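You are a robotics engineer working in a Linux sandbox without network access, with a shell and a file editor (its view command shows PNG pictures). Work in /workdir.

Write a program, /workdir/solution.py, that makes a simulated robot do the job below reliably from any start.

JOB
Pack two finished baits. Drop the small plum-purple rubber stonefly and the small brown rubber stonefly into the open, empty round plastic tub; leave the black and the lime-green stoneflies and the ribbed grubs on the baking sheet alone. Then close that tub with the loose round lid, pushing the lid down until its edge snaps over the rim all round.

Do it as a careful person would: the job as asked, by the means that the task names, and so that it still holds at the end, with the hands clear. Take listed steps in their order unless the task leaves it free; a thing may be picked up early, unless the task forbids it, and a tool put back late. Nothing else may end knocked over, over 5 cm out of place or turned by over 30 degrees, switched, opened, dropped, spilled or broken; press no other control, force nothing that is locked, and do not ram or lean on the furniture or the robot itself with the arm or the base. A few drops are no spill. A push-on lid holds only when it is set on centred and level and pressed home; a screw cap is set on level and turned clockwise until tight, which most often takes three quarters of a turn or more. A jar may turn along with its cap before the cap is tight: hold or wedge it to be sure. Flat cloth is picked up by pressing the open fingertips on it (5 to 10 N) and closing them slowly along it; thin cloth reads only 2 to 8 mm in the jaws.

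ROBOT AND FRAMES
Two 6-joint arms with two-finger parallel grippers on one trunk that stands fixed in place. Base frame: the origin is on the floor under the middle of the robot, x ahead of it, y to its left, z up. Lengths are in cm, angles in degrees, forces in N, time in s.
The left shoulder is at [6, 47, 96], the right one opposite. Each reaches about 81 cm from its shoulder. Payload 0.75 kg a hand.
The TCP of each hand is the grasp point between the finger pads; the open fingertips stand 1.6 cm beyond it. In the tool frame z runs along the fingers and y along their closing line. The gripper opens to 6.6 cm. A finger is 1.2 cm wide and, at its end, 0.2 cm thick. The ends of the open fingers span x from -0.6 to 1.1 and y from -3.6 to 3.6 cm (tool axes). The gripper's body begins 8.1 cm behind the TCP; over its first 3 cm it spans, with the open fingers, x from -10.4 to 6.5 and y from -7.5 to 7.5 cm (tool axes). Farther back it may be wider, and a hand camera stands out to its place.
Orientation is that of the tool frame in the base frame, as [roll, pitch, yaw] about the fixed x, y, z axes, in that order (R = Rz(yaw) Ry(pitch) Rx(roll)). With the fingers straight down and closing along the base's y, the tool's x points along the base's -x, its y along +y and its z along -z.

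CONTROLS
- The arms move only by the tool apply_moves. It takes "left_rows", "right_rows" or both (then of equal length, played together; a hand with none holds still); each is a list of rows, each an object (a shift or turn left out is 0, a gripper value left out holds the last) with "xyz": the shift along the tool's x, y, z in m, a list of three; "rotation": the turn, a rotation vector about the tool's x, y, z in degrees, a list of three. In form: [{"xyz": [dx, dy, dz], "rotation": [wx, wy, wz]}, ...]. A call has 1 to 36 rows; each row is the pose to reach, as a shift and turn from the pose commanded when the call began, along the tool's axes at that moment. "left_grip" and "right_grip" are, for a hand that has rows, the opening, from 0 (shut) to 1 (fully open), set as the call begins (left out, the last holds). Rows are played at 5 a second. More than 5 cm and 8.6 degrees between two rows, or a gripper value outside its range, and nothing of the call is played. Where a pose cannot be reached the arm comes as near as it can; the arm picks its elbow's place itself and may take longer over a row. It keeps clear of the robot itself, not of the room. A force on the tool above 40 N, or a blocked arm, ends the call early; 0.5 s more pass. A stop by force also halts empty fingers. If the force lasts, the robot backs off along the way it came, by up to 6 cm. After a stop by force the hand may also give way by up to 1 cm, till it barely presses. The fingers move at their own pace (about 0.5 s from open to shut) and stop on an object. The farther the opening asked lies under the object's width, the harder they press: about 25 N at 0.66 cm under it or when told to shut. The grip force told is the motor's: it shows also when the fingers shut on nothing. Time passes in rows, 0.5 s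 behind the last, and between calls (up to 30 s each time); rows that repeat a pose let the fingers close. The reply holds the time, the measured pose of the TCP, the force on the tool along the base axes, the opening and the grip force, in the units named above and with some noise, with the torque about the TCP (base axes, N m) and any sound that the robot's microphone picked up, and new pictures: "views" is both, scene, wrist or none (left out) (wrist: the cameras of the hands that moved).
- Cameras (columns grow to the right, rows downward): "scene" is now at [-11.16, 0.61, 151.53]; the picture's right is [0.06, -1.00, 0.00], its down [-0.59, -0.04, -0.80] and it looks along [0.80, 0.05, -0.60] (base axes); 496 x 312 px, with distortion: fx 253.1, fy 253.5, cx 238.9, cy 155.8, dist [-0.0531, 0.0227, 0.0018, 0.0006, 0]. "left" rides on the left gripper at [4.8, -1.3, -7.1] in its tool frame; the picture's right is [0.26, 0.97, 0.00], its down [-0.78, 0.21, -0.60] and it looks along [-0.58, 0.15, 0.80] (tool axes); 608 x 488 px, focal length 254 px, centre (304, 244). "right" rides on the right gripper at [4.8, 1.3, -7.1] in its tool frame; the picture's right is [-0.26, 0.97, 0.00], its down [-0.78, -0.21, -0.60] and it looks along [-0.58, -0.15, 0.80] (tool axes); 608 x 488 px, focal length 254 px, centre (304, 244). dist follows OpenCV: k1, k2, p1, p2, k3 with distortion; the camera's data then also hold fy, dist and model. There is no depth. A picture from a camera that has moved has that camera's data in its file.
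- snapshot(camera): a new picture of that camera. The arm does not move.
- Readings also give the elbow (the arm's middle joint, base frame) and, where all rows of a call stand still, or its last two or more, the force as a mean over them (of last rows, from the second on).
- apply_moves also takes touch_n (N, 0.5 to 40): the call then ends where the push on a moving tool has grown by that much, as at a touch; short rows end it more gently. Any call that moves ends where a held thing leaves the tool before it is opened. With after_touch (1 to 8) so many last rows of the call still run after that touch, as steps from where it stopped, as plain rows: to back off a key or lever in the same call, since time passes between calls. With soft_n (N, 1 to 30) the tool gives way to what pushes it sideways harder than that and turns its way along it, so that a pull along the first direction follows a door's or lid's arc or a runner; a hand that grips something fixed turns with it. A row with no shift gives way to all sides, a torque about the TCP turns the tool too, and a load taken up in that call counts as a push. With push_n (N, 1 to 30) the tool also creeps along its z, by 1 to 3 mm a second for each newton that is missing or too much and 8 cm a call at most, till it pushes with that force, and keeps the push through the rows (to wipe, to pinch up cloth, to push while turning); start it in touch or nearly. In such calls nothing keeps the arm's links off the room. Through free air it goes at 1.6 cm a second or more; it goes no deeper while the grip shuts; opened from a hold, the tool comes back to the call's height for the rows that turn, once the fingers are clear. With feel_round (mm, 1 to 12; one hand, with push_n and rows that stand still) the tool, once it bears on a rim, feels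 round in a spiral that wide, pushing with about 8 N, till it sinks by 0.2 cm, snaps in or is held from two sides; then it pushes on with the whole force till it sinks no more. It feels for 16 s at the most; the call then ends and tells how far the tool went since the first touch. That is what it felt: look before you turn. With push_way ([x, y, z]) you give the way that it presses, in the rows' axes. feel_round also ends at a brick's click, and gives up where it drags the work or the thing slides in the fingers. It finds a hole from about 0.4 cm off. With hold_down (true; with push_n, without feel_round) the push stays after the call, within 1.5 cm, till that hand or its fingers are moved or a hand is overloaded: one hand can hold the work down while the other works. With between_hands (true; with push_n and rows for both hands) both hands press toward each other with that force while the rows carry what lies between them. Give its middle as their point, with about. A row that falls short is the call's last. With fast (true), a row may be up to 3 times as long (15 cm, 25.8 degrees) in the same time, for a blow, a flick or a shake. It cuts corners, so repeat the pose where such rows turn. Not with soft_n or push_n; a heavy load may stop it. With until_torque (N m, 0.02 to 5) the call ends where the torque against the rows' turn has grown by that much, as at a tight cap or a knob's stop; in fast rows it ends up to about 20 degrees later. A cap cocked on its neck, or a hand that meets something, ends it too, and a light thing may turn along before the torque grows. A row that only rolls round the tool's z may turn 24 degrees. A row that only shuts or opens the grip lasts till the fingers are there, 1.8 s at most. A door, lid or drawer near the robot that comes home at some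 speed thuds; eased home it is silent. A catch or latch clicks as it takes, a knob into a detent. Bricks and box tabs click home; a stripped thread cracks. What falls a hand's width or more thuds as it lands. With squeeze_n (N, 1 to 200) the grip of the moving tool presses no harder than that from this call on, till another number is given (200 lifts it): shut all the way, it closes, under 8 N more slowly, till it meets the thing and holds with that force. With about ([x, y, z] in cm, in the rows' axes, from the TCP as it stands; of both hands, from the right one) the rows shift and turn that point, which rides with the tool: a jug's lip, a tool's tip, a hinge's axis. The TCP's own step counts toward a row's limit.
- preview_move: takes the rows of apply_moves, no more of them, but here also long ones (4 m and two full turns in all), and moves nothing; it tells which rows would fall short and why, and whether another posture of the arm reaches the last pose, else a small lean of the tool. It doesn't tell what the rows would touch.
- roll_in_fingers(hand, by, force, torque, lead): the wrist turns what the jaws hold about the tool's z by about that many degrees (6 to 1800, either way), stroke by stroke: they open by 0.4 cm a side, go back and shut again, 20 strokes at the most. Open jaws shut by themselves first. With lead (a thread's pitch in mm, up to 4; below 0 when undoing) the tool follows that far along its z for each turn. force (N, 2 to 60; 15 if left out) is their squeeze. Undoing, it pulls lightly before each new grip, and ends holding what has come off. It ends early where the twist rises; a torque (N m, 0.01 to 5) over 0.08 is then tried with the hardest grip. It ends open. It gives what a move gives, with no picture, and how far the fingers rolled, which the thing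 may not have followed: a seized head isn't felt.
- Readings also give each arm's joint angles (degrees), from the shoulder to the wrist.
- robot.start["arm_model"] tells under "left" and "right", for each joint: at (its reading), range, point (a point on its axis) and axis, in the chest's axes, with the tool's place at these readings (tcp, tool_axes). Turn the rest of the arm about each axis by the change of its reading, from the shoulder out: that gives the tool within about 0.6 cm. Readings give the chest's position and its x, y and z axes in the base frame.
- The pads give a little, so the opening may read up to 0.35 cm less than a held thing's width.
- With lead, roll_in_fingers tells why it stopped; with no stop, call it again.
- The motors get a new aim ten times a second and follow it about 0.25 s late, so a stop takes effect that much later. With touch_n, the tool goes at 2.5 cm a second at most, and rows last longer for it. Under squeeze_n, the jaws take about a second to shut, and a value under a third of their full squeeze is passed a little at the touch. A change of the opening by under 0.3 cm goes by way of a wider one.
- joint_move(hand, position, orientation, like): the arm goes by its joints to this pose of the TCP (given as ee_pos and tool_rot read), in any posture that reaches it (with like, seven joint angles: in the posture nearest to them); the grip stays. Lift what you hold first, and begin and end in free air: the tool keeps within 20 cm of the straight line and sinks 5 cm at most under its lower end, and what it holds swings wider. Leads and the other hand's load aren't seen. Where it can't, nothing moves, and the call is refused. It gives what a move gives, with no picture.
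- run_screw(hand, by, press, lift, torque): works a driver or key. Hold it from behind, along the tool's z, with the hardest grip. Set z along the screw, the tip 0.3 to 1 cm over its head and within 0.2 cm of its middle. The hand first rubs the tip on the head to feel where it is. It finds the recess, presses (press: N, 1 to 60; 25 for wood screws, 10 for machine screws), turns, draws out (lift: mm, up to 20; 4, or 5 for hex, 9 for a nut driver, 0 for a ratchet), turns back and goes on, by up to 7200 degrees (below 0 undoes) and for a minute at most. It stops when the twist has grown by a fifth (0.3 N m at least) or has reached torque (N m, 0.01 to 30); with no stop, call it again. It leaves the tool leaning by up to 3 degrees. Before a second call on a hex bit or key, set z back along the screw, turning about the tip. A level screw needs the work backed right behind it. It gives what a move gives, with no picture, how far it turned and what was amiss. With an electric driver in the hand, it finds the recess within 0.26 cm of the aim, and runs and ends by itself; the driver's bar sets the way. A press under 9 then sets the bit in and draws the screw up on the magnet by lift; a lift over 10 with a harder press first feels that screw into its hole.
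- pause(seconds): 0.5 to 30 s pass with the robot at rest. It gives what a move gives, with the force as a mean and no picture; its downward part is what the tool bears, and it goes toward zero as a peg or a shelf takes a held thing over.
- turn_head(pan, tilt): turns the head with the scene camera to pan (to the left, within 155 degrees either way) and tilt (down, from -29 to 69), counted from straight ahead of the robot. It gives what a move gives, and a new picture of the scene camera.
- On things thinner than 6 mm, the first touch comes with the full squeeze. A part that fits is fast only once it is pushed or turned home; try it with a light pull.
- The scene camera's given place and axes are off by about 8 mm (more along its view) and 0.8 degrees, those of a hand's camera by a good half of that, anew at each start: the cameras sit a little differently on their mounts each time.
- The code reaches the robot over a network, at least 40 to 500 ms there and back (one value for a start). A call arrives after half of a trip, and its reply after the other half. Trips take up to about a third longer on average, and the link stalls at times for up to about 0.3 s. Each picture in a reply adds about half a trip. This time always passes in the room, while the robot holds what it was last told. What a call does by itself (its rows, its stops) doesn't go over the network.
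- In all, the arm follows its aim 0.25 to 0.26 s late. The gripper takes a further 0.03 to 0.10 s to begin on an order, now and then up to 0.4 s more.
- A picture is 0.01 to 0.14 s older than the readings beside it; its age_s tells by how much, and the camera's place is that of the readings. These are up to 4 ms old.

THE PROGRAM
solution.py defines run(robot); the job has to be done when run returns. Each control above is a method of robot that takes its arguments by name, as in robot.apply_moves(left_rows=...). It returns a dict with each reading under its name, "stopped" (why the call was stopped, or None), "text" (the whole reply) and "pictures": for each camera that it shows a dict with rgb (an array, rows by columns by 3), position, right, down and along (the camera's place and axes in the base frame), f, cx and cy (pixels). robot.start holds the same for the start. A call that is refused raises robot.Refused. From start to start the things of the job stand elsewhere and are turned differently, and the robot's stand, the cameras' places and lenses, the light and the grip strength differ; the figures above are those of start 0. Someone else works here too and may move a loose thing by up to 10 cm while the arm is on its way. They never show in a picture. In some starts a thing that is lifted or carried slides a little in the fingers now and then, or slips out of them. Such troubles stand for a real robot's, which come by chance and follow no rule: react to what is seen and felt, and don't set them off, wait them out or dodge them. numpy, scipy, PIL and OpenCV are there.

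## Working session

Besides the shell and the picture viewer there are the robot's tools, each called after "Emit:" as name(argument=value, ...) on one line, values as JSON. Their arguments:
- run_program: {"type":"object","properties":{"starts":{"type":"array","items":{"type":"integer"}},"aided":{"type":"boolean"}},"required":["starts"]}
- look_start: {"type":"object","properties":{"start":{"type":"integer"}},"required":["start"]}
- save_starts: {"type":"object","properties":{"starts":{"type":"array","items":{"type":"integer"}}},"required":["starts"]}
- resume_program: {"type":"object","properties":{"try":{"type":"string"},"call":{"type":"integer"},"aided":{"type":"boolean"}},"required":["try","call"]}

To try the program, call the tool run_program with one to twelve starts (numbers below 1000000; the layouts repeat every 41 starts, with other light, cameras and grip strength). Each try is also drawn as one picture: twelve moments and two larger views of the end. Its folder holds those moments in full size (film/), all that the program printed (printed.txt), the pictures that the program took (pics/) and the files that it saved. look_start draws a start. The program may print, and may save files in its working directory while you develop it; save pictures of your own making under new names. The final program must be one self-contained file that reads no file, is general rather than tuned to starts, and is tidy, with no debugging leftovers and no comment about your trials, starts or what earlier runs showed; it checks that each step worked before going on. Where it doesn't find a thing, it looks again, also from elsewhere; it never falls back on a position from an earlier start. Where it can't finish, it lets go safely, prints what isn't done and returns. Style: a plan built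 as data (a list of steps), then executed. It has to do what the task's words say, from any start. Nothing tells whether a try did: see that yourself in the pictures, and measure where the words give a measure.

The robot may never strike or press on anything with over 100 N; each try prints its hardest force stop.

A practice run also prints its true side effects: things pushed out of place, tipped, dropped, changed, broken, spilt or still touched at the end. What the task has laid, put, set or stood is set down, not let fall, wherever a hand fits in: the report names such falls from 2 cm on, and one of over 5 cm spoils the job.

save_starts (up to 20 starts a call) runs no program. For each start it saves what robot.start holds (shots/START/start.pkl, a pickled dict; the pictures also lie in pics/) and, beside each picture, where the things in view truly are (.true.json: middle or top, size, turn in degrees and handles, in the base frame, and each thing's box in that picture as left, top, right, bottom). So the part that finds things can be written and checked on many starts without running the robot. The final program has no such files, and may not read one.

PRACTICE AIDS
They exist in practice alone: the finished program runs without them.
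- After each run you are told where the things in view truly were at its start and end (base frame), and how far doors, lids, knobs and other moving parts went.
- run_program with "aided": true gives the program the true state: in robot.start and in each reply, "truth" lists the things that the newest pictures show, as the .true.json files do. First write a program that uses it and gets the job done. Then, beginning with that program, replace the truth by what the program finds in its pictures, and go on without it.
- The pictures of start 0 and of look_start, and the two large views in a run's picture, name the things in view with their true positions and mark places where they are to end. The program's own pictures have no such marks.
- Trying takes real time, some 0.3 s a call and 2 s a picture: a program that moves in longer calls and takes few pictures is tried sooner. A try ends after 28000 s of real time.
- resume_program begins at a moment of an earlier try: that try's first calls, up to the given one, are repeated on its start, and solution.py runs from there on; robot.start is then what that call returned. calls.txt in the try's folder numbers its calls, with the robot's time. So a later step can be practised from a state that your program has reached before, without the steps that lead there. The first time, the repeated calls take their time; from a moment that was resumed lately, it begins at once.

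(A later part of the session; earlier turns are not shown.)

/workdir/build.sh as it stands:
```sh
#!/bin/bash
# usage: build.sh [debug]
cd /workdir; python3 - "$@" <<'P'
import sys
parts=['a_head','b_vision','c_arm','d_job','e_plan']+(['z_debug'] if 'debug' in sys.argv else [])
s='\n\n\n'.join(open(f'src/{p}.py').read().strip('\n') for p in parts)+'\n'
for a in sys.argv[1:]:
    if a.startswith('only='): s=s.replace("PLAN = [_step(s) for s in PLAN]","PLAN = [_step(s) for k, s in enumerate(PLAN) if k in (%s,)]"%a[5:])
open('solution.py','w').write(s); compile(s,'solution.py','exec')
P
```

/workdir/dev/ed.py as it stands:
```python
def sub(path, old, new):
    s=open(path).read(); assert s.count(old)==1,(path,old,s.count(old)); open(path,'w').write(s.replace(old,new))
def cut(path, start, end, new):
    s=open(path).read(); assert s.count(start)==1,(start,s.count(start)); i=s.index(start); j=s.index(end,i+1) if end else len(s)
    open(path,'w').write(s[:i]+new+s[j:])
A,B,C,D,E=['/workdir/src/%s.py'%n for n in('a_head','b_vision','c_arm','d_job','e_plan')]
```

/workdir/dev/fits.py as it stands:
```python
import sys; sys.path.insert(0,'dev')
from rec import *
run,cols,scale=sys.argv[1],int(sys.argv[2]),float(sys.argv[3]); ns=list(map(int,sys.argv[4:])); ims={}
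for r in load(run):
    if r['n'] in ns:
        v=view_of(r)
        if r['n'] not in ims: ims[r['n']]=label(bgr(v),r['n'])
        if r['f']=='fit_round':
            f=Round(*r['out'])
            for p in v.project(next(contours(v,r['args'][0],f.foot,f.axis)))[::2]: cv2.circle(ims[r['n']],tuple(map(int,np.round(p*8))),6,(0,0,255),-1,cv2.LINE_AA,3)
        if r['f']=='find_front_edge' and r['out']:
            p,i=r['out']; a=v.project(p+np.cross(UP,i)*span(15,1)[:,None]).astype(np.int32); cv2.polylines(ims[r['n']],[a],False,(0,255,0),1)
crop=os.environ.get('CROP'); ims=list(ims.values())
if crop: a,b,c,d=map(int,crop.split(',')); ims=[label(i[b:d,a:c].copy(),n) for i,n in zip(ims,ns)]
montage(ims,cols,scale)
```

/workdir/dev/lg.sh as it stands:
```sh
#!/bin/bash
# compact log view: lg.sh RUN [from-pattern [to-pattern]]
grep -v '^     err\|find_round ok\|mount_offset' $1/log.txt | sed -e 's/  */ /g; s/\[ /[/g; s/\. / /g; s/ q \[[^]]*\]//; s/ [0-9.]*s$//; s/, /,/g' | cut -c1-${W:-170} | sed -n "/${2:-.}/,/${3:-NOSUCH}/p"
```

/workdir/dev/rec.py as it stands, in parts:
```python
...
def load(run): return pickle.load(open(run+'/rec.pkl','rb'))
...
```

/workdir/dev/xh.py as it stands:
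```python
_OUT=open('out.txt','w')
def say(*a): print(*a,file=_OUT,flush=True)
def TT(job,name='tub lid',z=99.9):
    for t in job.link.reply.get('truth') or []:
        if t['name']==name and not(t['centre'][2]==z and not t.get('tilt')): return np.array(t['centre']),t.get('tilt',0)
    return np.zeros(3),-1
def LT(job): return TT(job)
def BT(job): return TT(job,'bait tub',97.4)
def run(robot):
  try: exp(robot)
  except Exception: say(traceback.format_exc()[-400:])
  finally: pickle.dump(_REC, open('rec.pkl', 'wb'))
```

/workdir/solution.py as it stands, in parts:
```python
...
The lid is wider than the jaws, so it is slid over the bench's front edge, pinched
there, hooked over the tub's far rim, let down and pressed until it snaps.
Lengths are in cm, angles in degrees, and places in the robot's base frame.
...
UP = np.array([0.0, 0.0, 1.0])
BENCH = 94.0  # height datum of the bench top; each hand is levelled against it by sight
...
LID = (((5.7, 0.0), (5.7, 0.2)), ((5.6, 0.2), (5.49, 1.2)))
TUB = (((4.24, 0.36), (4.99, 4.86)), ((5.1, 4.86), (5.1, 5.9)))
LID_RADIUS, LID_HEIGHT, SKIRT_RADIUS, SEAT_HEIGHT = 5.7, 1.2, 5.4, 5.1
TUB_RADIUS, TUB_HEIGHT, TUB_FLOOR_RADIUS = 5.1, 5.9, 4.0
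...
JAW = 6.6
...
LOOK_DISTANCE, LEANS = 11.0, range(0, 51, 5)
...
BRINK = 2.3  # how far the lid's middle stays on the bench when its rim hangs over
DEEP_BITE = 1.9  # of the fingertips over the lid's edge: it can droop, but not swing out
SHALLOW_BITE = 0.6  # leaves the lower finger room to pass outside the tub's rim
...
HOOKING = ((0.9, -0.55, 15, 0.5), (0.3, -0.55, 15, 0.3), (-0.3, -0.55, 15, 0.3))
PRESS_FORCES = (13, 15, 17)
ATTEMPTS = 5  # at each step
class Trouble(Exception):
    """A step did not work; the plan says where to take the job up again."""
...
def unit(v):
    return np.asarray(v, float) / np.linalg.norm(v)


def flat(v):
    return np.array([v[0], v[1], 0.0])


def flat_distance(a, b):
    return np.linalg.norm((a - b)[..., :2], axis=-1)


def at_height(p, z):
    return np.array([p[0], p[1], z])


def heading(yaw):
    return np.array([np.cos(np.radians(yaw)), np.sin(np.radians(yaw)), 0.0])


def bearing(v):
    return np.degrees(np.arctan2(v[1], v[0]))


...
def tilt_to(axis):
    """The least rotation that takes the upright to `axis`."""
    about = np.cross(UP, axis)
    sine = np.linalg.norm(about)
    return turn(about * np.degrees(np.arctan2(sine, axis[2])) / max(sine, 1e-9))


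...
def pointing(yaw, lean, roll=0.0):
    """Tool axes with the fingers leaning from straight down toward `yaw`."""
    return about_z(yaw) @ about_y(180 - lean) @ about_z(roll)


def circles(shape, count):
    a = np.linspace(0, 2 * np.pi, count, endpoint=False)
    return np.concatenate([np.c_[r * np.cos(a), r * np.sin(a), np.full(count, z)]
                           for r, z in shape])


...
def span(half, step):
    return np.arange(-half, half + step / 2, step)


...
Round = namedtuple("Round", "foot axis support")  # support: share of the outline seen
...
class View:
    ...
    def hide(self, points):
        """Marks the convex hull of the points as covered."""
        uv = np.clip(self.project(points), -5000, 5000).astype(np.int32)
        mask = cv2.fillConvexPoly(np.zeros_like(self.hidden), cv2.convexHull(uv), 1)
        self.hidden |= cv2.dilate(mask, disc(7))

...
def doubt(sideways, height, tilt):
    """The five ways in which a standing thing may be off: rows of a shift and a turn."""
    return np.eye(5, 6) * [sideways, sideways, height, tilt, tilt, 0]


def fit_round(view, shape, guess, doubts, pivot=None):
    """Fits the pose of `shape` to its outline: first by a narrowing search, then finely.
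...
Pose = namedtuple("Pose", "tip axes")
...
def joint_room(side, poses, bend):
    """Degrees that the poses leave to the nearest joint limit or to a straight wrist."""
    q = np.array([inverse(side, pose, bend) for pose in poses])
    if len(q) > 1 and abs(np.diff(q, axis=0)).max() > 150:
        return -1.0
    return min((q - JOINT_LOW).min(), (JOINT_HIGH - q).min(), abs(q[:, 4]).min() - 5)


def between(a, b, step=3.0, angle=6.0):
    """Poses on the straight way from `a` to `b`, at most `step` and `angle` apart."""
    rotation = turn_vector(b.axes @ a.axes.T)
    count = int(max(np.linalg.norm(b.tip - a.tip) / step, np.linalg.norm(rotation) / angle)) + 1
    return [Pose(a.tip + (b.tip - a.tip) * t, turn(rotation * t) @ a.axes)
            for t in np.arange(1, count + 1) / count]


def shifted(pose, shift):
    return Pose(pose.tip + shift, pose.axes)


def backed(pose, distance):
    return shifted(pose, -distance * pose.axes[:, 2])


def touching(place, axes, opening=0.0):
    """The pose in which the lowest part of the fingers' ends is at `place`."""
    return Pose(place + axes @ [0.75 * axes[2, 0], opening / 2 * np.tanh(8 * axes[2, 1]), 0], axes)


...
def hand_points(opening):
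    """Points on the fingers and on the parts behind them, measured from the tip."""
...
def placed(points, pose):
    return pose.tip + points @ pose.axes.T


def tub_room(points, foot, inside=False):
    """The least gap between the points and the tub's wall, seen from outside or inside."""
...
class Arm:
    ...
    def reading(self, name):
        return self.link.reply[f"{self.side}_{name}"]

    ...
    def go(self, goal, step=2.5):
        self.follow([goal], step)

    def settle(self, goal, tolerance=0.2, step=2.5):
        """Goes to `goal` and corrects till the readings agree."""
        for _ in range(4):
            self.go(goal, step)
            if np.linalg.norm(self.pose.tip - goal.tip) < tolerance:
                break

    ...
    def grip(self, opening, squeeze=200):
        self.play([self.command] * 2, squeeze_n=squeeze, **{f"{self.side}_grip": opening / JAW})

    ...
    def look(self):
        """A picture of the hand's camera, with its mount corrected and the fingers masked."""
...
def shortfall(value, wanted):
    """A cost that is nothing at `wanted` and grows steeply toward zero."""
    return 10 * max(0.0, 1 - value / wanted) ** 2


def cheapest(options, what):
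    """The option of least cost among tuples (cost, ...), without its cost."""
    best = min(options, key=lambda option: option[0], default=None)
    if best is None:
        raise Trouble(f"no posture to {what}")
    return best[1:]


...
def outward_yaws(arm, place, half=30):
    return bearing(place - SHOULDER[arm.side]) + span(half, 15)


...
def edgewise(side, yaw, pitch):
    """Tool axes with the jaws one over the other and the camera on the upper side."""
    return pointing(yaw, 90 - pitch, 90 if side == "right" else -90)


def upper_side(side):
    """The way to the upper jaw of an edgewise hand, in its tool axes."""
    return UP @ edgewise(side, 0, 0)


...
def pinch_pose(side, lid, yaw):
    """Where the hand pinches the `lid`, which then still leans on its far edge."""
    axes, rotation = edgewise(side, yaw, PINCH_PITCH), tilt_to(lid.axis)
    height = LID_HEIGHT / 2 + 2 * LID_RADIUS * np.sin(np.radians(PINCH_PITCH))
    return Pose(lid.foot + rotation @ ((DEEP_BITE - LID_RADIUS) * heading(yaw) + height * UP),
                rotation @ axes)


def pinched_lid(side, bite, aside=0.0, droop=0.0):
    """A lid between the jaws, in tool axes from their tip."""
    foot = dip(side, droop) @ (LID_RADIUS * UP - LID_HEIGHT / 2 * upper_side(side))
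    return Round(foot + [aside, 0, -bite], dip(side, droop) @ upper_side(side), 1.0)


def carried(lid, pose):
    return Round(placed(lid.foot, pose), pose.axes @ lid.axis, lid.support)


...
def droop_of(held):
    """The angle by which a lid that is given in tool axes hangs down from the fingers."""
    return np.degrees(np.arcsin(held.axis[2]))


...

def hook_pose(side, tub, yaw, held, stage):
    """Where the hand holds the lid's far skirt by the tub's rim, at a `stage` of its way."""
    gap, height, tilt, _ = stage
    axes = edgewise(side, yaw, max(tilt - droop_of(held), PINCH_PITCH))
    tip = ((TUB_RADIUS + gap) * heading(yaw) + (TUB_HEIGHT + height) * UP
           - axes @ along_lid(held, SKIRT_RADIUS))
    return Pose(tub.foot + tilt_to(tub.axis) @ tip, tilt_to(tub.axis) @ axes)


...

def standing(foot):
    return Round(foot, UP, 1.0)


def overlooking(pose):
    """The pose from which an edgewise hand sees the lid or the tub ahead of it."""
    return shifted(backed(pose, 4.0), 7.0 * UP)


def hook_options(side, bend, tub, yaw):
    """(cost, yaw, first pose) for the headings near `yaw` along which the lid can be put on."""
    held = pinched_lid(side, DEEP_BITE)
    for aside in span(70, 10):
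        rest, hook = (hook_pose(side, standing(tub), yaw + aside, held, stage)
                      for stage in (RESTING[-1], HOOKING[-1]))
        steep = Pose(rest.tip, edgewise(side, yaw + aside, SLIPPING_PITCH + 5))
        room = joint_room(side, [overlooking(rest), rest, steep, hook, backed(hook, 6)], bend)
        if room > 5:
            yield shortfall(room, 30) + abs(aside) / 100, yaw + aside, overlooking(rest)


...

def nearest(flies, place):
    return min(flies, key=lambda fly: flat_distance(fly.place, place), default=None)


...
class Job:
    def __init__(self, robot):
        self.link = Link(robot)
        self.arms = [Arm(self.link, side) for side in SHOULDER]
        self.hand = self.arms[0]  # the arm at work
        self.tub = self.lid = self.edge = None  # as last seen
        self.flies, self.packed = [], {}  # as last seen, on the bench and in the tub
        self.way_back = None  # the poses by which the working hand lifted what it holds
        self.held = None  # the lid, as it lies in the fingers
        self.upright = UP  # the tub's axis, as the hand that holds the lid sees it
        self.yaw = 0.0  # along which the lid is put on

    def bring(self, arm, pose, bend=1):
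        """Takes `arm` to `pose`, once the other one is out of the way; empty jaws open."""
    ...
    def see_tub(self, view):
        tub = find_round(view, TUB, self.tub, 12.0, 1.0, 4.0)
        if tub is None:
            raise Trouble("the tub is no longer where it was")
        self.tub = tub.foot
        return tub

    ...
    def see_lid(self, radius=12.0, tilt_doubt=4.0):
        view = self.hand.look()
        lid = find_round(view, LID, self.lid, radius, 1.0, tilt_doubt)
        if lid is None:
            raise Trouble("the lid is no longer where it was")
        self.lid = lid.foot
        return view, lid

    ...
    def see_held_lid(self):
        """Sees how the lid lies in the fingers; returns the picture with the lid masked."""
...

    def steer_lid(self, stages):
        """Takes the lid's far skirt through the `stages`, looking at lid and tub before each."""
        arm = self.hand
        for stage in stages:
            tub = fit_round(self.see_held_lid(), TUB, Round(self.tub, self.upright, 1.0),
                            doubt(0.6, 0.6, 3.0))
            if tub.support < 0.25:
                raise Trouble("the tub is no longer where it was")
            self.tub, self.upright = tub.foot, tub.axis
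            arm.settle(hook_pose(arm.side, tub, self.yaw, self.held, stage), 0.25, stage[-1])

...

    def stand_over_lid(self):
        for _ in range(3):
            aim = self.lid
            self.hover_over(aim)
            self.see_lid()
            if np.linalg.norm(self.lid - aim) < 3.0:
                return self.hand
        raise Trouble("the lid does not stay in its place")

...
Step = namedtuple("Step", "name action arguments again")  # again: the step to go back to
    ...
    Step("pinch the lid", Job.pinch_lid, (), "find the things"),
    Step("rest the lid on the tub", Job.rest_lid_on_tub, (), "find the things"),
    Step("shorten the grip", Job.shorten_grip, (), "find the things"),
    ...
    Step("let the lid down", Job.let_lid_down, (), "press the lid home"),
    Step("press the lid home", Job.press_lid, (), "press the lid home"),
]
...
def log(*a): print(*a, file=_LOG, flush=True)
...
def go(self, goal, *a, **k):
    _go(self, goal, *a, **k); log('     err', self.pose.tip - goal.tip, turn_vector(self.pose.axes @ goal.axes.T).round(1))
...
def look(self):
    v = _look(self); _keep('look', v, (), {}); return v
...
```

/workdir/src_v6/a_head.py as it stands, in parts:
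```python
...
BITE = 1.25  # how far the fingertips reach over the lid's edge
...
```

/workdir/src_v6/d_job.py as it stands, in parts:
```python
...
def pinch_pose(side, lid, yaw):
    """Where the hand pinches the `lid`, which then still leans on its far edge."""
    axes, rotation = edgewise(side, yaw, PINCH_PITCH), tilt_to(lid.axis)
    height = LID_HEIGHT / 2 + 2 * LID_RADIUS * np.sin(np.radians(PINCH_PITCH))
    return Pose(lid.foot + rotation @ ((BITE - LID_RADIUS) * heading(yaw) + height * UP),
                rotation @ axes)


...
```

```bash
cd /workdir && cat > /tmp/e1.py <<'P'
exec(open('dev/ed.py').read())
cut(A,'DEEP_BITE = 1.9','PRESS_FORCES','''BITE = 2.0  # of the fingertips over the lid's edge: it can droop, but not swing out
PINCH_PITCH, SETTING_TILT, LEAVING_PITCH = 5, 10, 14
FINGER_GAP = 0.7  # between the fingertips and the tub's rim, as the lid is set on
NUDGE_OPENING = 5.0
''')
sub(A,'''there, hooked over the tub's far rim, let down and pressed until it snaps.''','''there, set on the tub off centre, nudged into its seat and pressed until it snaps.''')
sub(D,'((DEEP_BITE - LID_RADIUS)','((BITE - LID_RADIUS)')
cut(D,'def hook_pose(','def standing(','''def setting_pose(side, tub, yaw, held, height):
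    """Where the hand holds its lid `height` above the tub's rim, with the fingers outside it."""
    axes, aside = edgewise(side, yaw, max(SETTING_TILT - droop_of(held), PINCH_PITCH)), heading(yaw + 90)
    tip = -(TUB_RADIUS + FINGER_GAP) * heading(yaw) - (axes @ held.foot @ aside) * aside
    lid = carried(held, Pose(tip, axes))
    skirt = lid.foot + circles(LID[0][:1], 120) @ tilt_to(lid.axis).T
    tip[2] = TUB_HEIGHT + height - skirt[np.hypot(*skirt.T[:2]) > TUB_RADIUS - 0.3, 2].min()
    return Pose(tub.foot + tilt_to(tub.axis) @ tip, tilt_to(tub.axis) @ axes)


def leaving_pose(side, tub, pose, gap):
    """`pose`, with the open lower finger `gap` outside the tub and well below its rim."""
    upright = tilt_to(tub.axis)
    yaw, tip = bearing(pose.axes[:, 2] @ upright), (pose.tip - tub.foot) @ upright
    axes = edgewise(side, yaw, LEAVING_PITCH)
    tip = (at_height(tip, TUB_HEIGHT - 2.3) - (tip @ heading(yaw) + TUB_RADIUS + gap) * heading(yaw)
           + JAW / 2 * axes @ upper_side(side))
    return Pose(tub.foot + upright @ tip, upright @ axes)


''')
cut(D,'def hook_options(','def nearest(','''def setting_options(side, bend, tub, yaw):
    """(cost, yaw, first pose) for the headings near `yaw` along which the lid can be set on."""
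    for aside in span(70, 10):
        pose = setting_pose(side, standing(tub), yaw + aside, pinched_lid(side, BITE), 0.0)
        leaving = leaving_pose(side, standing(tub), pose, 5.0)
        room = joint_room(side, [overlooking(pose), pose, leaving, overlooking(leaving)], bend)
        if room > 5:
            yield shortfall(room, 30) + abs(aside) / 100, yaw + aside, overlooking(pose)


def carry_options(arms, lids, tub, inward):
    """Ways to pinch the lid at one of the places `lids` and take it to the tub."""
    points = np.vstack(hand_points(JAW))
    for arm, bend, skew in product(arms, (1, -1), span(30, 10)):
        yaw = bearing(inward) + skew
        settings = sorted(setting_options(arm.side, bend, tub, yaw), key=lambda option: option[0])
        for (setting_cost, _, arrival), (lid_cost, lid) in product(settings[:1], lids):
            pinch = pinch_pose(arm.side, standing(lid), yaw)
            poses = [backed(pinch, 5), pinch, overlooking(pinch)]
            room = joint_room(arm.side, poses + between(poses[2], arrival, 8, 15), bend)
            if room > 5:
                gap = min(tub_room(placed(points, pose), tub) for pose in poses)
                yield (setting_cost + lid_cost + shortfall(room, 30) + shortfall(gap, 3.0)
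                       + (skew / 35) ** 2 + shortfall(backed(pinch, 27).tip[0] + 12, 10),
                       arm, bend, lid, yaw)


def nudge_pose(lid, way, axes, advance):
    """Where both fingertips stand when they have pushed the `lid` by `advance` along `way`."""
    reach = np.sqrt(LID_RADIUS ** 2 - NUDGE_OPENING ** 2 / 4) + 0.5
    return touching(lid + (advance - reach) * way - 0.4 * UP, axes)


def nudge_options(arms, lid, way):
    """Postures in which the open fingertips stand side by side, level, behind the lid."""
    for arm, lean, sign in product(arms, LEANS, (1, -1)):
        for yaw in (bearing(way), *outward_yaws(arm, lid)):
            along = pointing(yaw, lean)[:, 2]
            across = sign * unit(np.cross(way, along))
            axes = np.column_stack([np.cross(across, along), across, along])
            start, end = (nudge_pose(lid, way, axes, advance) for advance in (-1.5, 4.0))
            room = joint_room(arm.side, [backed(start, LOOK_DISTANCE), start, end], 1)
            if room > 3:
                yield (shortfall(room, 20) + (lean / 25) ** 2 + (across[2] / 0.08) ** 2 - sign / 2,
                       arm, start)


''')
cut(D,'    def steer_lid(','    def stand_over_lid(','''    def set_lid_on_tub(self):
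        """Carries the lid to the tub and lowers it till its sides are just above the rim."""
        arm = self.hand
        for _ in range(3):
            aim = self.tub
            yaw, arrival = cheapest(setting_options(
                arm.side, arm.bend, aim, bearing(arm.pose.axes[:, 2])), "take the lid to the tub")
            arm.go(arrival)
            tub = self.see_tub(self.see_held_lid())
            if np.linalg.norm(tub.foot - aim) < 3.0:
                break
        for height, step in ((2.0, 2.5), (0.4, 0.7)):
            arm.settle(setting_pose(arm.side, tub, yaw, self.held, height), 0.25, step)
            tub = fit_round(self.see_held_lid(), TUB, tub, doubt(0.6, 0.6, 3.0))
            if tub.support < 0.25:
                raise Trouble("the tub is no longer where it was")
        self.tub, self.upright = tub.foot, tub.axis

    def let_lid_down(self):
        """The lower finger, opening, lowers the lid's near edge and passes outside the rim."""
        arm, tub = self.hand, Round(self.tub, self.upright, 1.0)
        low, clear = (leaving_pose(arm.side, tub, arm.pose, gap) for gap in (FINGER_GAP + 0.3, 5.0))
        self.way = unit(flat(arm.pose.axes[:, 2]))
        arm.grip(3.0)
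        self.way_back = None
        arm.look()
        arm.grip(JAW)
        arm.look()
        arm.go(low, 0.5)
        arm.look()
        arm.go(clear, 1.0)
        arm.go(overlooking(clear))
        self.lid = self.tub + SEAT_HEIGHT * self.upright - 2.5 * self.way
        self.see_lid_on_tub()

    def see_lid_on_tub(self):
        """Sees the lid and, where that leaves it free, the tub under it."""
        view = self.hand.look()
        lid = fit_round(view, LID, standing(self.lid), doubt(1.2, 0.8, 6.0))
        view.hide(lid.foot + circles(sum(LID, ()), 30) @ tilt_to(lid.axis).T)
        tub = fit_round(view, TUB, standing(self.tub + lid.foot - self.lid), doubt(0.8, 0.4, 4.0))
        self.lid, self.tub = lid.foot, tub.foot
        log("    OFFSET", lid.foot - tub.foot - SEAT_HEIGHT * tub.axis, self.way)
        return tub.foot + SEAT_HEIGHT * tub.axis - lid.foot

    def nudge_lid(self):
        """Pushes the lid's overhanging edge till its skirt drops over the rim all round."""
        arm, start = cheapest(nudge_options(self.arms, self.lid, self.way), "nudge the lid")
        offset = self.tub - self.lid
        self.bring(arm, backed(start, LOOK_DISTANCE))
        self.see_lid(5.0, 6.0)
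        self.tub = self.lid + offset
        self.see_lid_on_tub()
        arm.grip(NUDGE_OPENING)
        arm.settle(shifted(nudge_pose(self.lid, self.way, start.axes, -1.5), 3 * UP), 0.4)
        missing = self.see_lid_on_tub() @ self.way
        arm.settle(nudge_pose(self.lid, self.way, start.axes, -1.2), 0.3, 1.0)
        arm.look()
        arm.go(nudge_pose(self.lid, self.way, start.axes, missing / 2), 0.3)
        arm.look()
        arm.go(nudge_pose(self.lid, self.way, start.axes, missing + 0.7), 0.3)
        arm.look()
        arm.go(nudge_pose(self.lid, self.way, start.axes, missing - 0.7), 0.5)
        self.lid, self.tub = self.lid + (missing + 0.5) * self.way, self.tub + 0.5 * self.way
        arm.go(backed(arm.pose, LOOK_DISTANCE))
        self.see_lid_on_tub()

''')
sub(D,'''        self.yaw = 0.0  # along which the lid is put on''','''        self.way = heading(0)  # along which the lid on the tub has yet to go''')
cut(E,'    Step("rest the lid on the tub"','    Step("press the lid home"','''    Step("set the lid on the tub", Job.set_lid_on_tub, (), "find the things"),
    Step("let the lid down", Job.let_lid_down, (), "press the lid home"),
    Step("nudge the lid into its seat", Job.nudge_lid, (), "press the lid home"),
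''')
P
python3 /tmp/e1.py && ./build.sh debug only=0,6,7,8,9,10,11,12 && python3 -m pyflakes solution.py 2>&1 | head
cat > dev/lidsum.py <<'P'
import sys,re
for run in sys.argv[1:]:
    L=open(run+'/log.txt').read().split('\n'); step=''; out=[]; op=''; T0=None; rel=''; last=''
    for l in L:
        if l.startswith('=='): step=l[3:]
        if l.startswith('!!'): out.append('<'+l[11:70]+'>')
        m=re.search(r' op ([0-9.]+)',l)
        if m: op=m.group(1)
        if 'snap' in l and 'heard' in l: out.append('SNAP')
        elif 'heard' in l: out.append(l[l.index('heard'):][:20])
        if 'OFFSET' in l:
            v=[float(x) for x in re.findall(r'-?\d+\.\d*',l)]; out.append('(seen %.1f,%.1f)'%(v[0],v[1]))
        if 'snapshot' in l and step.startswith(('set the','let the','nudge','press')):
            t=re.search(r'tub(\[.*?\]) t(\d+)',l); d=re.search(r'lid(\[.*?\]) t(\d+)',l)
            if step!=last: out.append('|'+step[:3]); last=step
            if t and d:
                T,Dd=eval(t.group(1)),eval(d.group(1))
                if T0 is None: T0=T; out.append('op'+op)
                s='%.1f,%.1f,%.1f/%s'%(*(a-b for a,b in zip(Dd,T)),d.group(2))
                m=((T[0]-T0[0])**2+(T[1]-T0[1])**2)**.5
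                s+=('m%.1f'%m if m>.05 else '')+('(tip%s)'%t.group(2) if int(t.group(2))>1 else '')
                out.append(s if s!=rel else '='); rel=s
            else: out.append('?')
    print(run[5:],*out)
P
```

```text
python3.13: No module named pyflakes
```

Emit:
run_program(starts=[7,8,3,43], aided=true)

```text
start 7: the program ran to its end; ended at 463 s after 251 calls; force stops 0; side effects: none; picture: runs/042_start7/film.png
truly, at the start (base frame, cm): plum stonefly middle [44.5, 4.1, 94.3], turned -81.0 degrees; bait tub middle [45.3, -7.5, 97.0], turned -44.0 degrees; brown stonefly middle [49.1, 8.0, 94.3], turned 47.0 degrees; tub lid middle [52.0, -25.0, 94.6], turned -90.0 degrees; hook drawer middle [53.6, -9.6, 83.5], slid to 0.0 (shut 0.0, open 30.0)
truly, at the end (base frame, cm): plum stonefly middle [44.5, 4.1, 94.3], turned -81.0 degrees; bait tub middle [47.4, -6.9, 97.0], turned -43.0 degrees; brown stonefly middle [49.1, 8.0, 94.3], turned 47.0 degrees; tool drawer middle [53.6, -52.4, 83.5], slid to 0.0 (shut 0.0, open 30.0)
truly, parts that move: hook drawer slides from 0 (shut) to 300 (open) mm: 0 at the start, 0 to 0 on the way, 0 at the end; tool drawer slides from 0 (shut) to 300 (open) mm: 0 at the start, 0 to 0 on the way, 0 at the end
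nudge the lid into its seat: the right arm can't reach there
press the lid home: the lid did not snap
press the lid home: the lid did not snap
press the lid home: the lid did not snap
press the lid home: the lid did not snap
press the lid home: the lid did not snap
not done: press the lid home

start 8: the program ran to its end; ended at 414 s after 230 calls; force stops 1, the hardest at 40 N; side effects: none; picture: runs/042_start8/film.png
truly, at the start (base frame, cm): plum stonefly middle [52.8, 20.7, 94.3], turned 42.0 degrees; bait tub middle [50.9, 1.5, 97.0], turned -153.0 degrees; brown stonefly middle [39.9, 12.0, 94.3], turned -160.0 degrees; tool drawer middle [53.6, -42.4, 83.5], slid to 0.0 (shut 0.0, open 30.0); tub lid middle [52.0, -15.0, 94.6], turned -90.0 degrees
truly, at the end (base frame, cm): plum stonefly middle [52.8, 20.7, 94.3], turned 42.0 degrees; bait tub middle [51.0, 2.8, 97.0], turned -157.0 degrees; tool drawer middle [53.6, -42.4, 83.5], slid to 0.0 (shut 0.0, open 30.0)
truly, parts that move: tool drawer slides from 0 (shut) to 300 (open) mm: 0 at the start, 0 to 0 on the way, 0 at the end; hook drawer slides from 0 (shut) to 300 (open) mm: 0 at the start, 0 to 0 on the way, 0 at the end
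press the lid home: the lid did not snap
press the lid home: the lid did not snap
press the lid home: the left arm was stopped: stopped in row 4 (left hand): the force on the tool passed its limit at 40 N (the readings are from after the stop); the commanded pose is now the measured one
press the lid home: the lid did not snap
press the lid home: the lid did not snap
not done: press the lid home

start 3: the program ran to its end; ended at 484 s after 244 calls; force stops 0; side effects: none; picture: runs/042_start3/film.png
truly, at the start (base frame, cm): plum stonefly middle [48.1, 26.9, 94.3], turned -166.0 degrees; bait tub middle [39.8, 8.6, 97.0], turned 74.0 degrees; brown stonefly middle [28.1, 22.2, 94.3], turned 136.0 degrees; jug cap middle [61.9, 17.0, 101.2], turned -90.0 degrees; tool drawer middle [43.6, -32.4, 83.5], slid to 0.0 (shut 0.0, open 30.0); tub lid middle [42.0, -5.0, 94.6], turned -90.0 degrees; tub lid middle [62.9, 14.7, 99.9], turned -90.0 degrees; hook drawer middle [43.6, 10.4, 83.5], slid to 0.0 (shut 0.0, open 30.0); plastisol puck middle [62.9, 14.7, 96.7], turned -90.0 degrees; bait tub middle [62.9, 14.7, 97.4], turned -90.0 degrees; chartreuse bottle cap middle [56.0, -82.0, 108.0], turned -90.0 degrees
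truly, at the end (base frame, cm): plum stonefly middle [48.1, 26.9, 94.3], turned -166.0 degrees; bait tub middle [39.8, 9.7, 97.0], turned 76.0 degrees; brown stonefly middle [28.1, 22.2, 94.3], turned 136.0 degrees; tool drawer middle [43.6, -32.4, 83.5], slid to 0.0 (shut 0.0, open 30.0); tub lid middle [32.1, 11.5, 97.7], turned -36.0 degrees; chartreuse bottle cap middle [56.0, -82.0, 108.0], turned -90.0 degrees
truly, parts that move: tool drawer slides from 0 (shut) to 300 (open) mm: 0 at the start, 0 to 0 on the way, 0 at the end; hook drawer slides from 0 (shut) to 300 (open) mm: 0 at the start, 0 to 0 on the way, 0 at the end
press the lid home: the lid did not snap
press the lid home: the lid did not snap
press the lid home: the lid did not snap
press the lid home: the lid did not snap
press the lid home: the lid did not snap
not done: press the lid home

start 43: the program ran to its end; ended at 461 s after 251 calls; force stops 0; side effects: none; picture: runs/042_start43/film.png
truly, at the start (base frame, cm): plum stonefly middle [52.5, 27.0, 94.3], turned 27.0 degrees; bait tub middle [43.7, 7.9, 97.0], turned 99.0 degrees; brown stonefly middle [42.5, 29.9, 94.3], turned -133.0 degrees; tool drawer middle [48.6, -37.4, 83.5], slid to 0.0 (shut 0.0, open 30.0); jug cap middle [66.9, 12.0, 101.2], turned -90.0 degrees; hook drawer middle [48.6, 5.4, 83.5], slid to 0.0 (shut 0.0, open 30.0)
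truly, at the end (base frame, cm): plum stonefly middle [52.5, 27.0, 94.3], turned 27.0 degrees; bait tub middle [47.6, 6.4, 97.0], turned 96.0 degrees; brown stonefly middle [42.5, 29.9, 94.3], turned -133.0 degrees; tool drawer middle [48.6, -37.4, 83.5], slid to 0.0 (shut 0.0, open 30.0)
truly, parts that move: tool drawer slides from 0 (shut) to 300 (open) mm: 0 at the start, 0 to 0 on the way, 0 at the end; hook drawer slides from 0 (shut) to 300 (open) mm: 0 at the start, 0 to 0 on the way, 0 at the end
press the lid home: the lid did not snap
press the lid home: the lid did not snap
press the lid home: the lid did not snap
press the lid home: the lid did not snap
press the lid home: the lid did not snap
not done: press the lid home
```

```bash
cd /workdir; ls -d runs/04[2-9]*; python3 dev/lidsum.py runs/042* | cut -c1-520
```

```text
runs/042_start3
runs/042_start43
runs/042_start7
runs/042_start8
042_start3 |set op0.67 -6.7,1.9,8.9/34 -2.6,1.1,6.9/28 -2.8,0.7,5.3/27 |let -3.0,0.8,4.7/22 -3.2,0.9,4.0/9 -3.4,0.8,3.0/12 -3.7,1.0,2.8/15 (seen -3.6,0.4) |nud = = (seen -2.9,0.8) = (seen -3.5,0.8) = -4.0,1.3,2.9/24m0.1 -5.6,1.9,1.5/45m1.5 -7.1,2.3,0.8/35m1.5 (seen 2.0,0.4) |pre = -7.7,2.1,0.7/33m1.2 -7.8,2.0,0.7/34m1.2 <the lid did not snap> -7.7,1.9,0.7/34m1.0 -7.8,1.9,0.7/34m1.0 -7.7,1.9,0.7/34m0.9 <the lid did not snap> -7.8,1.9,0.7/33m0.9 -7.8,1.9,0.7/34m0.9 -7.8,1.8,0.7/34m0.9 <the lid did not snap> -7.7,1.9,
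042_start43 |set op0.77 -5.4,-0.1,11.8/19 -3.0,0.7,6.3/18 -2.4,0.7,4.7/18 |let -2.5,0.8,4.2/12 -2.7,0.9,3.5/1 -2.8,0.9,3.0/12 = (seen -3.1,0.6) |nud = = (seen -4.0,0.9) = (seen -2.8,0.8) = -2.4,0.9,3.1/12m1.7 -1.9,0.9,3.2/14m3.4 -1.9,1.0,3.1/11m3.4 (seen -1.3,0.5) |pre = -2.0,1.0,3.1/11m3.3 -2.0,0.9,3.1/11m3.3 <the lid did not snap> -2.0,0.8,3.1/11m3.3 -2.1,0.9,3.1/11m3.4 = <the lid did not snap> -2.2,1.0,3.1/11m3.6 -2.2,1.0,3.0/11m3.6 -2.2,1.0,3.1/11m3.7 <the lid did not snap> -2.1,1.0,3.1/11m3.7 -2.1,1.1,3.1/11m3
042_start7 |set op0.74 -6.3,-0.8,10.7/23 -2.5,-1.1,5.9/20 -2.4,-0.7,4.9/20 |let -2.6,-0.7,4.4/15 -2.8,-0.7,3.7/3 -2.9,-0.8,3.0/13 = (seen -3.5,-0.2) |nud = = (seen -3.6,-0.2) = (seen -4.0,0.0) = -2.3,-0.7,3.1/11m1.7 -1.7,-0.6,3.1/10m3.7 <the right arm can't reach there> |pre = -1.5,-0.6,3.1/9m3.5 -1.4,-0.6,3.1/9m3.4 <the lid did not snap> = -1.4,-0.5,3.1/9m3.1 -1.3,-0.5,3.1/9m3.0 <the lid did not snap> = -1.3,-0.5,3.1/8m3.1 -1.2,-0.4,3.1/8m2.9 <the lid did not snap> -1.2,-0.4,3.1/8m2.8 = -1.1,-0.3,3.1/8m2.7 <the li
042_start8 |set op0.74 -7.5,-1.4,12.1/22 -3.3,-0.4,6.4/21 -2.6,-0.4,5.0/21 |let -2.8,-0.6,4.3/16 -3.0,-0.6,3.7/3 -3.1,-0.7,2.9/13 = (seen -3.0,-0.2) |nud = = (seen -3.0,-0.3) = (seen -1.6,1.1) -3.1,-0.7,3.0/13m0.1 -2.1,-0.1,3.1/11m0.5 -1.4,0.0,3.1/9m1.0 = (seen -0.4,0.0) |pre = -1.5,0.0,3.1/10m1.0 = <the lid did not snap> -1.4,0.1,3.1/10m0.9 -1.4,0.1,3.1/9m1.0 -1.4,0.1,3.1/9m1.1 <the lid did not snap> -1.4,0.2,3.1/9m1.1 <the left arm was stopped: stopped in row 4 (left hand): the> = -1.4,0.1,3.1/9m1.2 -1.4,0.2,3.1/
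```

```bash
cd /workdir && dev/lg.sh runs/042_start43 "== nudge" "== press" | sed -e 's/pl\[[^]]*\] y[-0-9]*//; s/br\[[^]]*\] y[-0-9]*//' | cut -c1-140; python3 - <<'P'
import pickle
R=pickle.load(open('runs/042_start43/rec.pkl','rb'))
print(sorted({r['n'] for r in R if r['step'].startswith('nudge')}))
P
```

```text
== nudge the lid into its seat
#60 t127 l r1 tip [31.89 14.13 110.05] op 6.58
#61 t132 l jm tip [33.43 13.06 111.42] op 6.58
#62 t133 l r5 tip [33.61 13.32 108.52] op 6.58
#63 snapshot left  tub[43.7,7.9,97.0] t0  lid[40.9,8.8,100.0] t12
 fit_round [39.89 8.03 99.44] axis [-7.9 8.1] sup 0.83
#64 snapshot left  tub[43.7,7.9,97.0] t0  lid[40.9,8.8,100.0] t12
 fit_round [39.89 8.04 99.44] axis [-8 8.] sup 0.83
 fit_round [43.94 7.04 95.37] axis [-0.9 1.4] sup 0.09
 OFFSET [-3.97 0.87 -1.03] [0.95 -0.31 0 ]
#65 t137 l r2 {'left_grip': 0.7575757575757576} tip [33.65 13.38 108.52] op 4.96
#66 t139 l r6 tip [33.07 10.31 102.13] op 4.96
#67 snapshot left  tub[43.7,7.9,97.0] t0  lid[40.9,8.8,100.0] t12
 fit_round [40.54 8.49 98.57] axis [-5.7 7.4] sup 0.46
 fit_round [43.12 7.46 94.09] axis [1.9 1.9] sup 0.23
 OFFSET [-2.75 0.85 -0.62] [0.95 -0.31 0 ]
#68 t143 l r8 tip [34.27 10.43 98.03] op 4.96
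#69 snapshot left  tub[43.7,7.9,97.0] t0  lid[40.9,8.8,100.0] t12
#70 t147 l r12 tip [36.51 9.66 98.22] op 4.96
#71 snapshot left  tub[45.1,6.9,97.0] t0  lid[42.7,7.8,100.1] t12
#72 t151 l r11 tip [38.65 9.2 98.17] op 4.96
#73 snapshot left  tub[46.7,6.4,97.0] t0  lid[44.8,7.3,100.2] t14
#74 t153 l r6 tip [37.2 9.51 98.17] op 4.96
#75 t156 l r8 tip [36.28 9.93 109.15] op 4.96
#76 snapshot left  tub[46.7,6.4,97.0] t0  lid[44.8,7.4,100.1] t11
 fit_round [43.9 6.64 99.33] axis [-6.7 9.1] sup 0.79
 fit_round [45.22 6.07 95.39] axis [-0.7 1.1] sup 0.05
 OFFSET [-1.26 0.48 -1.16] [0.95 -0.31 0 ]
== press the lid home
[63, 64, 67, 69, 71, 73, 76]
```

```bash
cd /workdir && python3 dev/fits.py runs/042_start43 3 0.7 63 67 69 71 73 76
```

```text
(no output)
```

View /workdir/dev/a.png

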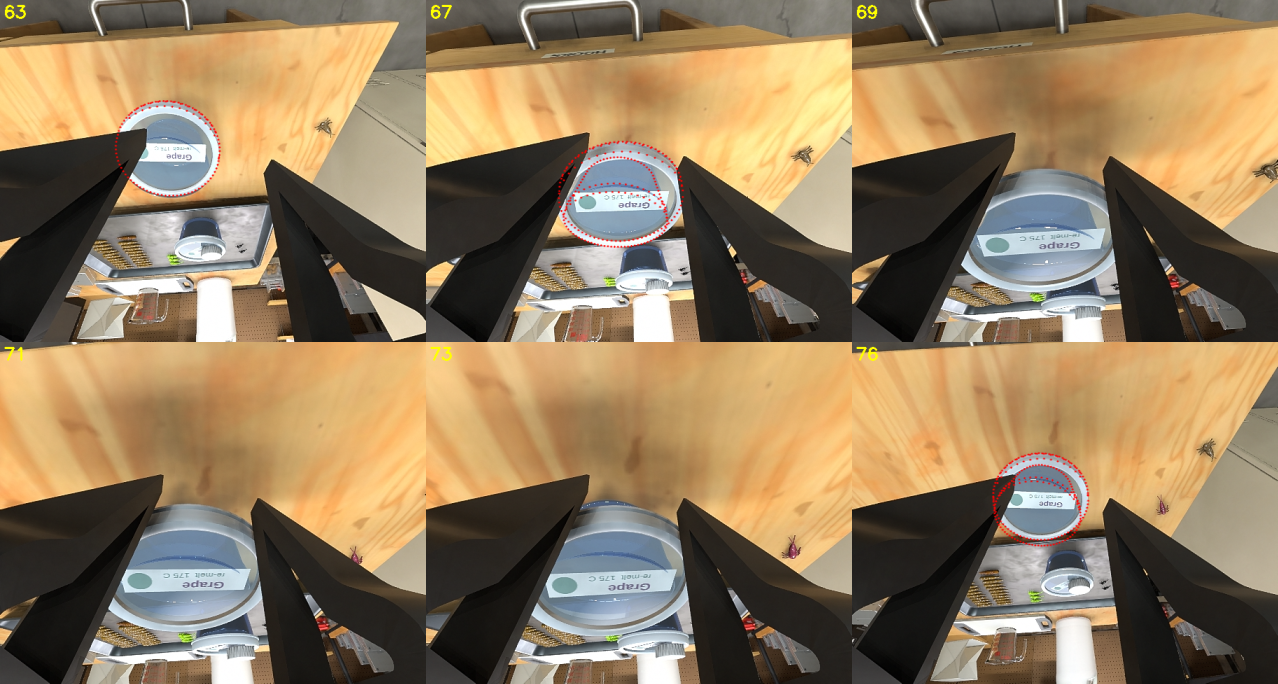

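```bash
cd /workdir && for r in runs/042*; do echo $r $(grep -B6 "== nudge" $r/log.txt | grep '^#' | tail -1 | cut -c1-20) $(grep OFFSET $r/log.txt | head -1) $(grep -B8 "== nudge" $r/log.txt | grep fit_round | head -1); done
cat > dev/x15.py <<'P'
def exp(robot):
    job=Job(robot); side=max(job.arms,key=lambda a:a.pose.axes[2,2]); job.hand=arm=side
    for a in job.arms: a.parked=a is not arm
    arm.bend=1 if arm.reading("joint angles")[5]>0 else -1
    arm.look(); L,T=LT(job)[0],BT(job)[0]; way=unit(flat(T-L)); d=flat_distance(T,L); job.lid=L-0.6*UP; job.tub=at_height(T,BENCH)
    def note(tag):
        arm.look(); l,t=LT(job),BT(job); say(tag,'rel',(l[0]-t[0]).round(1),'tilt',l[1],t[1],'tub moved %.1f'%flat_distance(t[0],T),'tip',arm.pose.tip.round(1))
    opts=[(abs(lean-25)/10+shortfall(joint_room(arm.side,[backed(p,11),p,shifted(p,5*way)],1),15),p) for lean in LEANS for p in [nudge_pose(job.lid,way,pointing(bearing(way),lean),-1.5)] if joint_room(arm.side,[backed(p,11),p,shifted(p,5*way)],1)>2]
    start,=cheapest(opts,'x'); say('lean',np.degrees(np.arccos(-start.axes[2,2])))
    job.bring(arm,backed(start,11)); _,lid=job.see_lid(5.0,6.0); arm.grip(NUDGE_OPENING)
    P=lambda adv,dz: shifted(nudge_pose(job.lid,way,start.axes,adv),dz*UP)
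    arm.settle(P(-1.8,3),0.4); arm.settle(P(-1.5,-1.8),0.3,1.0); note('start')
    for adv in np.linspace(-0.3,d+0.8,6):
        arm.go(P(adv,-1.8+0.45*(adv+0.3)),0.3); note('%.1f'%adv)
    arm.go(shifted(arm.pose,-1.5*way),0.5); note('end')
P
./build.sh debug; cat dev/xh.py dev/x15.py >> solution.py
```

```text
runs/042_start3 #57 snapshot left pl OFFSET [-3.58 0.36 -1.09] [ 0.97 -0.23 0. ] fit_round [ 35.81 9.38 100.51] axis [-17.2 2.9] sup 0.78 0.4s
runs/042_start43 #59 snapshot left pl OFFSET [-3.1 0.62 -0.64] [ 0.95 -0.31 0. ] fit_round [41.15 10.7 97.99] axis [-8.2 4.9] sup 0.83 0.4s
runs/042_start7 #58 snapshot right p OFFSET [-3.5 -0.25 -0.86] [0.98 0.19 0. ] fit_round [42.37 -9.49 99. ] axis [-13.2 0.1] sup 0.87 0.4s
runs/042_start8 #58 snapshot right p OFFSET [-2.97 -0.2 -0.58] [0.98 0.21 0. ] fit_round [48.7 -0.47 96.92] axis [-8.9 0.2] sup 0.83 0.4s
```

Emit:
resume_program(try="042_start7", call=58, aided=true)

```text
start 7: the program ran to its end; ended at 124 s after 4 calls; force stops 0; side effects: none; picture: runs/043_start7/film.png
truly, at the start (base frame, cm): plum stonefly middle [44.5, 4.1, 94.3], turned -81.0 degrees; bait tub middle [45.3, -7.5, 97.0], turned -44.0 degrees; brown stonefly middle [49.1, 8.0, 94.3], turned 47.0 degrees; tub lid middle [52.0, -25.0, 94.6], turned -90.0 degrees; hook drawer middle [53.6, -9.6, 83.5], slid to 0.0 (shut 0.0, open 30.0)
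truly, at the end (base frame, cm): plum stonefly middle [44.5, 4.1, 94.3], turned -81.0 degrees; bait tub middle [45.3, -7.5, 97.0], turned -44.0 degrees; brown stonefly middle [49.1, 8.0, 94.3], turned 47.0 degrees; tub lid middle [42.4, -8.4, 100.0], turned -82.0 degrees; hook drawer middle [53.6, -9.6, 83.5], slid to 0.0 (shut 0.0, open 30.0); jug cap middle [71.9, -3.0, 101.2], turned -90.0 degrees; tub lid middle [72.9, -5.3, 99.9], turned -90.0 degrees; plastisol puck middle [72.9, -5.3, 96.7], turned -90.0 degrees; bait tub middle [72.9, -5.3, 97.4], turned -90.0 degrees
truly, parts that move: hook drawer slides from 0 (shut) to 300 (open) mm: 0 at the start, 0 to 0 on the way, 0 at the end; tool drawer slides from 0 (shut) to 300 (open) mm: 0 at the start, 0 to 0 on the way, 0 at the end
```

Emit:
resume_program(try="042_start43", call=59, aided=true)

```text
start 43: the program ran to its end; ended at 161 s after 26 calls; force stops 0; side effects: none; picture: runs/044_start43/film.png
truly, at the start (base frame, cm): plum stonefly middle [52.5, 27.0, 94.3], turned 27.0 degrees; bait tub middle [43.7, 7.9, 97.0], turned 99.0 degrees; brown stonefly middle [42.5, 29.9, 94.3], turned -133.0 degrees; tool drawer middle [48.6, -37.4, 83.5], slid to 0.0 (shut 0.0, open 30.0); jug cap middle [66.9, 12.0, 101.2], turned -90.0 degrees; hook drawer middle [48.6, 5.4, 83.5], slid to 0.0 (shut 0.0, open 30.0)
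truly, at the end (base frame, cm): plum stonefly middle [52.5, 27.0, 94.3], turned 27.0 degrees; bait tub middle [44.8, 7.2, 97.0], turned 97.0 degrees; tub lid middle [43.9, 6.9, 100.1], turned -97.0 degrees; hook drawer middle [48.6, 5.4, 83.5], slid to 0.0 (shut 0.0, open 30.0); jug cap middle [66.9, 12.0, 101.2], turned -90.0 degrees; tub lid middle [67.9, 9.7, 99.9], turned -90.0 degrees; bait tub middle [67.9, 9.7, 97.4], turned -90.0 degrees; amber grub middle [70.3, -8.8, 94.9]; tool drawer middle [48.6, -37.4, 83.5], slid to 0.0 (shut 0.0, open 30.0); olive grub middle [73.0, -9.6, 94.9], turned -88.0 degrees; baking sheet middle [77.0, 0.6, 95.2], turned -88.0 degrees; olive grub middle [75.0, -9.6, 94.9], turned -88.0 degrees; olive grub middle [71.6, -17.1, 94.9], turned -88.0 degrees
truly, parts that move: tool drawer slides from 0 (shut) to 300 (open) mm: 0 at the start, 0 to 0 on the way, 0 at the end; hook drawer slides from 0 (shut) to 300 (open) mm: 0 at the start, 0 to 0 on the way, 0 at the end
```

```bash
cd /workdir && tail -n 12 $(ls -dt runs/* | head -2 | sed 's/$/\/out.txt/')
```

```text
==> runs/044_start43/out.txt <==
lean 25.000000000000004
start rel [-2.8  0.8  3. ] tilt 13 0 tub moved 0.0 tip [33.1 10.1 96.6]
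-0.3 rel [-2.8  0.8  3. ] tilt 13 0 tub moved 0.0 tip [34.1  9.9 96.5]
0.5 rel [-2.5  0.7  3. ] tilt 12 0 tub moved 0.1 tip [35.1  9.8 96.9]
1.3 rel [-2.2  0.5  3.1] tilt 11 0 tub moved 0.5 tip [35.8  9.4 97.3]
2.1 rel [-1.7  0.3  3.1] tilt 10 0 tub moved 0.9 tip [36.6  9.2 97.6]
2.9 rel [-1.4  0.   3.1] tilt 9 0 tub moved 1.2 tip [37.3  9.  97.9]
3.7 rel [-0.9 -0.3  3.1] tilt 8 0 tub moved 1.3 tip [38.   8.8 98.3]
end rel [-0.9 -0.3  3.1] tilt 8 0 tub moved 1.3 tip [36.7  9.2 98.3]

==> runs/043_start7/out.txt <==
lean 25.000000000000004
on=Rotation.from_matrix(pose.axes).as_euler("xyz", degrees=True).tolist(),
        like=np.insert(like, 2, 0.0).tolist())
  File "solution.py", line 1375, in call
    r = _call(self, control, **a); _S['n'] += 1
  File "solution.py", line 572, in call
    raise Trouble(f"{control} was refused: {refusal}") from refusal
<run_path>.Trouble: joint_move was refused: it found no way there; nothing moved
```

```bash
cd /workdir && grep -n "HOOK\|LOWER\|BITE\|OVERSHOOT\|LOOSE" src_v6/a_head.py runs/037_start3/solution.py | grep " = " | head -14 | cut -c1-220; sed -n '/def let_lid_down/,/def stand_over_lid/p' runs/037_start3/solution.py; dev/lg.sh runs/043_start7 | tail -4
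```

```text
src_v6/a_head.py:52:BITE = 1.25  # how far the fingertips reach over the lid's edge
src_v6/a_head.py:53:PINCH_PITCH, HOOK_TILT, LOWERING_PITCH = 5, 21, 52
src_v6/a_head.py:54:OVERSHOOT, HOOK_DEPTH = 0.9, 0.55  # of the lid's far skirt, beyond and below the tub's rim
src_v6/a_head.py:55:HOOKING = ((OVERSHOOT, 2.0, 2.5), (OVERSHOOT, 0, 0.7), (0.3, 0, 0.3), (-0.3, 0, 0.3))  # gap, height, step
src_v6/a_head.py:56:LOWERING = ((0.0, 1.0), (1.0, 0.6), (3.0, 0.6), (5.0, 3.0))  # gap, height
src_v6/a_head.py:57:LOOSE_OPENING = 3.6
runs/037_start3/solution.py:51:BITE = 1.25  # how far the fingertips reach over the lid's edge
runs/037_start3/solution.py:52:PINCH_PITCH, HOOK_TILT = 5, 21
runs/037_start3/solution.py:53:OVERSHOOT, HOOK_DEPTH = 0.9, 0.55  # of the lid's far skirt, beyond and below the tub's rim
runs/037_start3/solution.py:54:HOOKING = ((OVERSHOOT, 2.0, 2.5), (OVERSHOOT, 0, 0.7), (0.3, 0, 0.3), (-0.3, 0, 0.3))  # gap, height, step
runs/037_start3/solution.py:55:LOWERING = ((0.0, 1.4, 28), (1.0, 0.8, 33), (3.0, 0.7, 38))  # gap, height, pitch
runs/037_start3/solution.py:56:LOOSE_OPENING = 3.0
runs/037_start3/solution.py:852:    axes = edgewise(side, yaw, max(HOOK_TILT - droop_of(lid), PINCH_PITCH))
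runs/037_start3/solution.py:854:    tip = (TUB_RADIUS + gap) * heading(yaw) + (TUB_HEIGHT - HOOK_DEPTH) * UP - axes @ skirt
    def let_lid_down(self):
        """The lower finger lowers the lid's near edge onto the rim and slips out."""
        arm = self.hand
        way = lowering_poses(arm.side, Round(self.tub, self.upright, 1.0), bearing(arm.pose.axes[:, 2]))
        arm.grip(LOOSE_OPENING)
        self.way_back = None
        for pose in way:
            arm.go(pose, 0.4)
            arm.look()
        arm.go(overlooking(way[-1]))
        view = arm.look()
        lid = fit_round(view, LID, Round(self.tub + SEAT_HEIGHT * self.upright, self.upright, 1.0),
                        doubt(0.7, 0.7, 4.0))
        view.hide(lid.foot + circles(sum(LID, ()), 30) @ tilt_to(lid.axis).T)
        fit_round(view, TUB, Round(self.tub, self.upright, 1.0), doubt(0.7, 0.7, 4.0))
        self.lid = lid.foot

    def stand_over_lid(self):
#1 snapshot right pl[44.5,4.1,94.3] y-81 tub[45.3,-7.5,97.0] t0 br[49.1,8.0,94.3] y47 lid[42.4,-8.4,100.0] t13
#2 t122 r jm tip [31.93 -11.27 108.85] op 6.63
#3 t123 r r2 tip [31.9 -10.99 110.04] op 6.63
```

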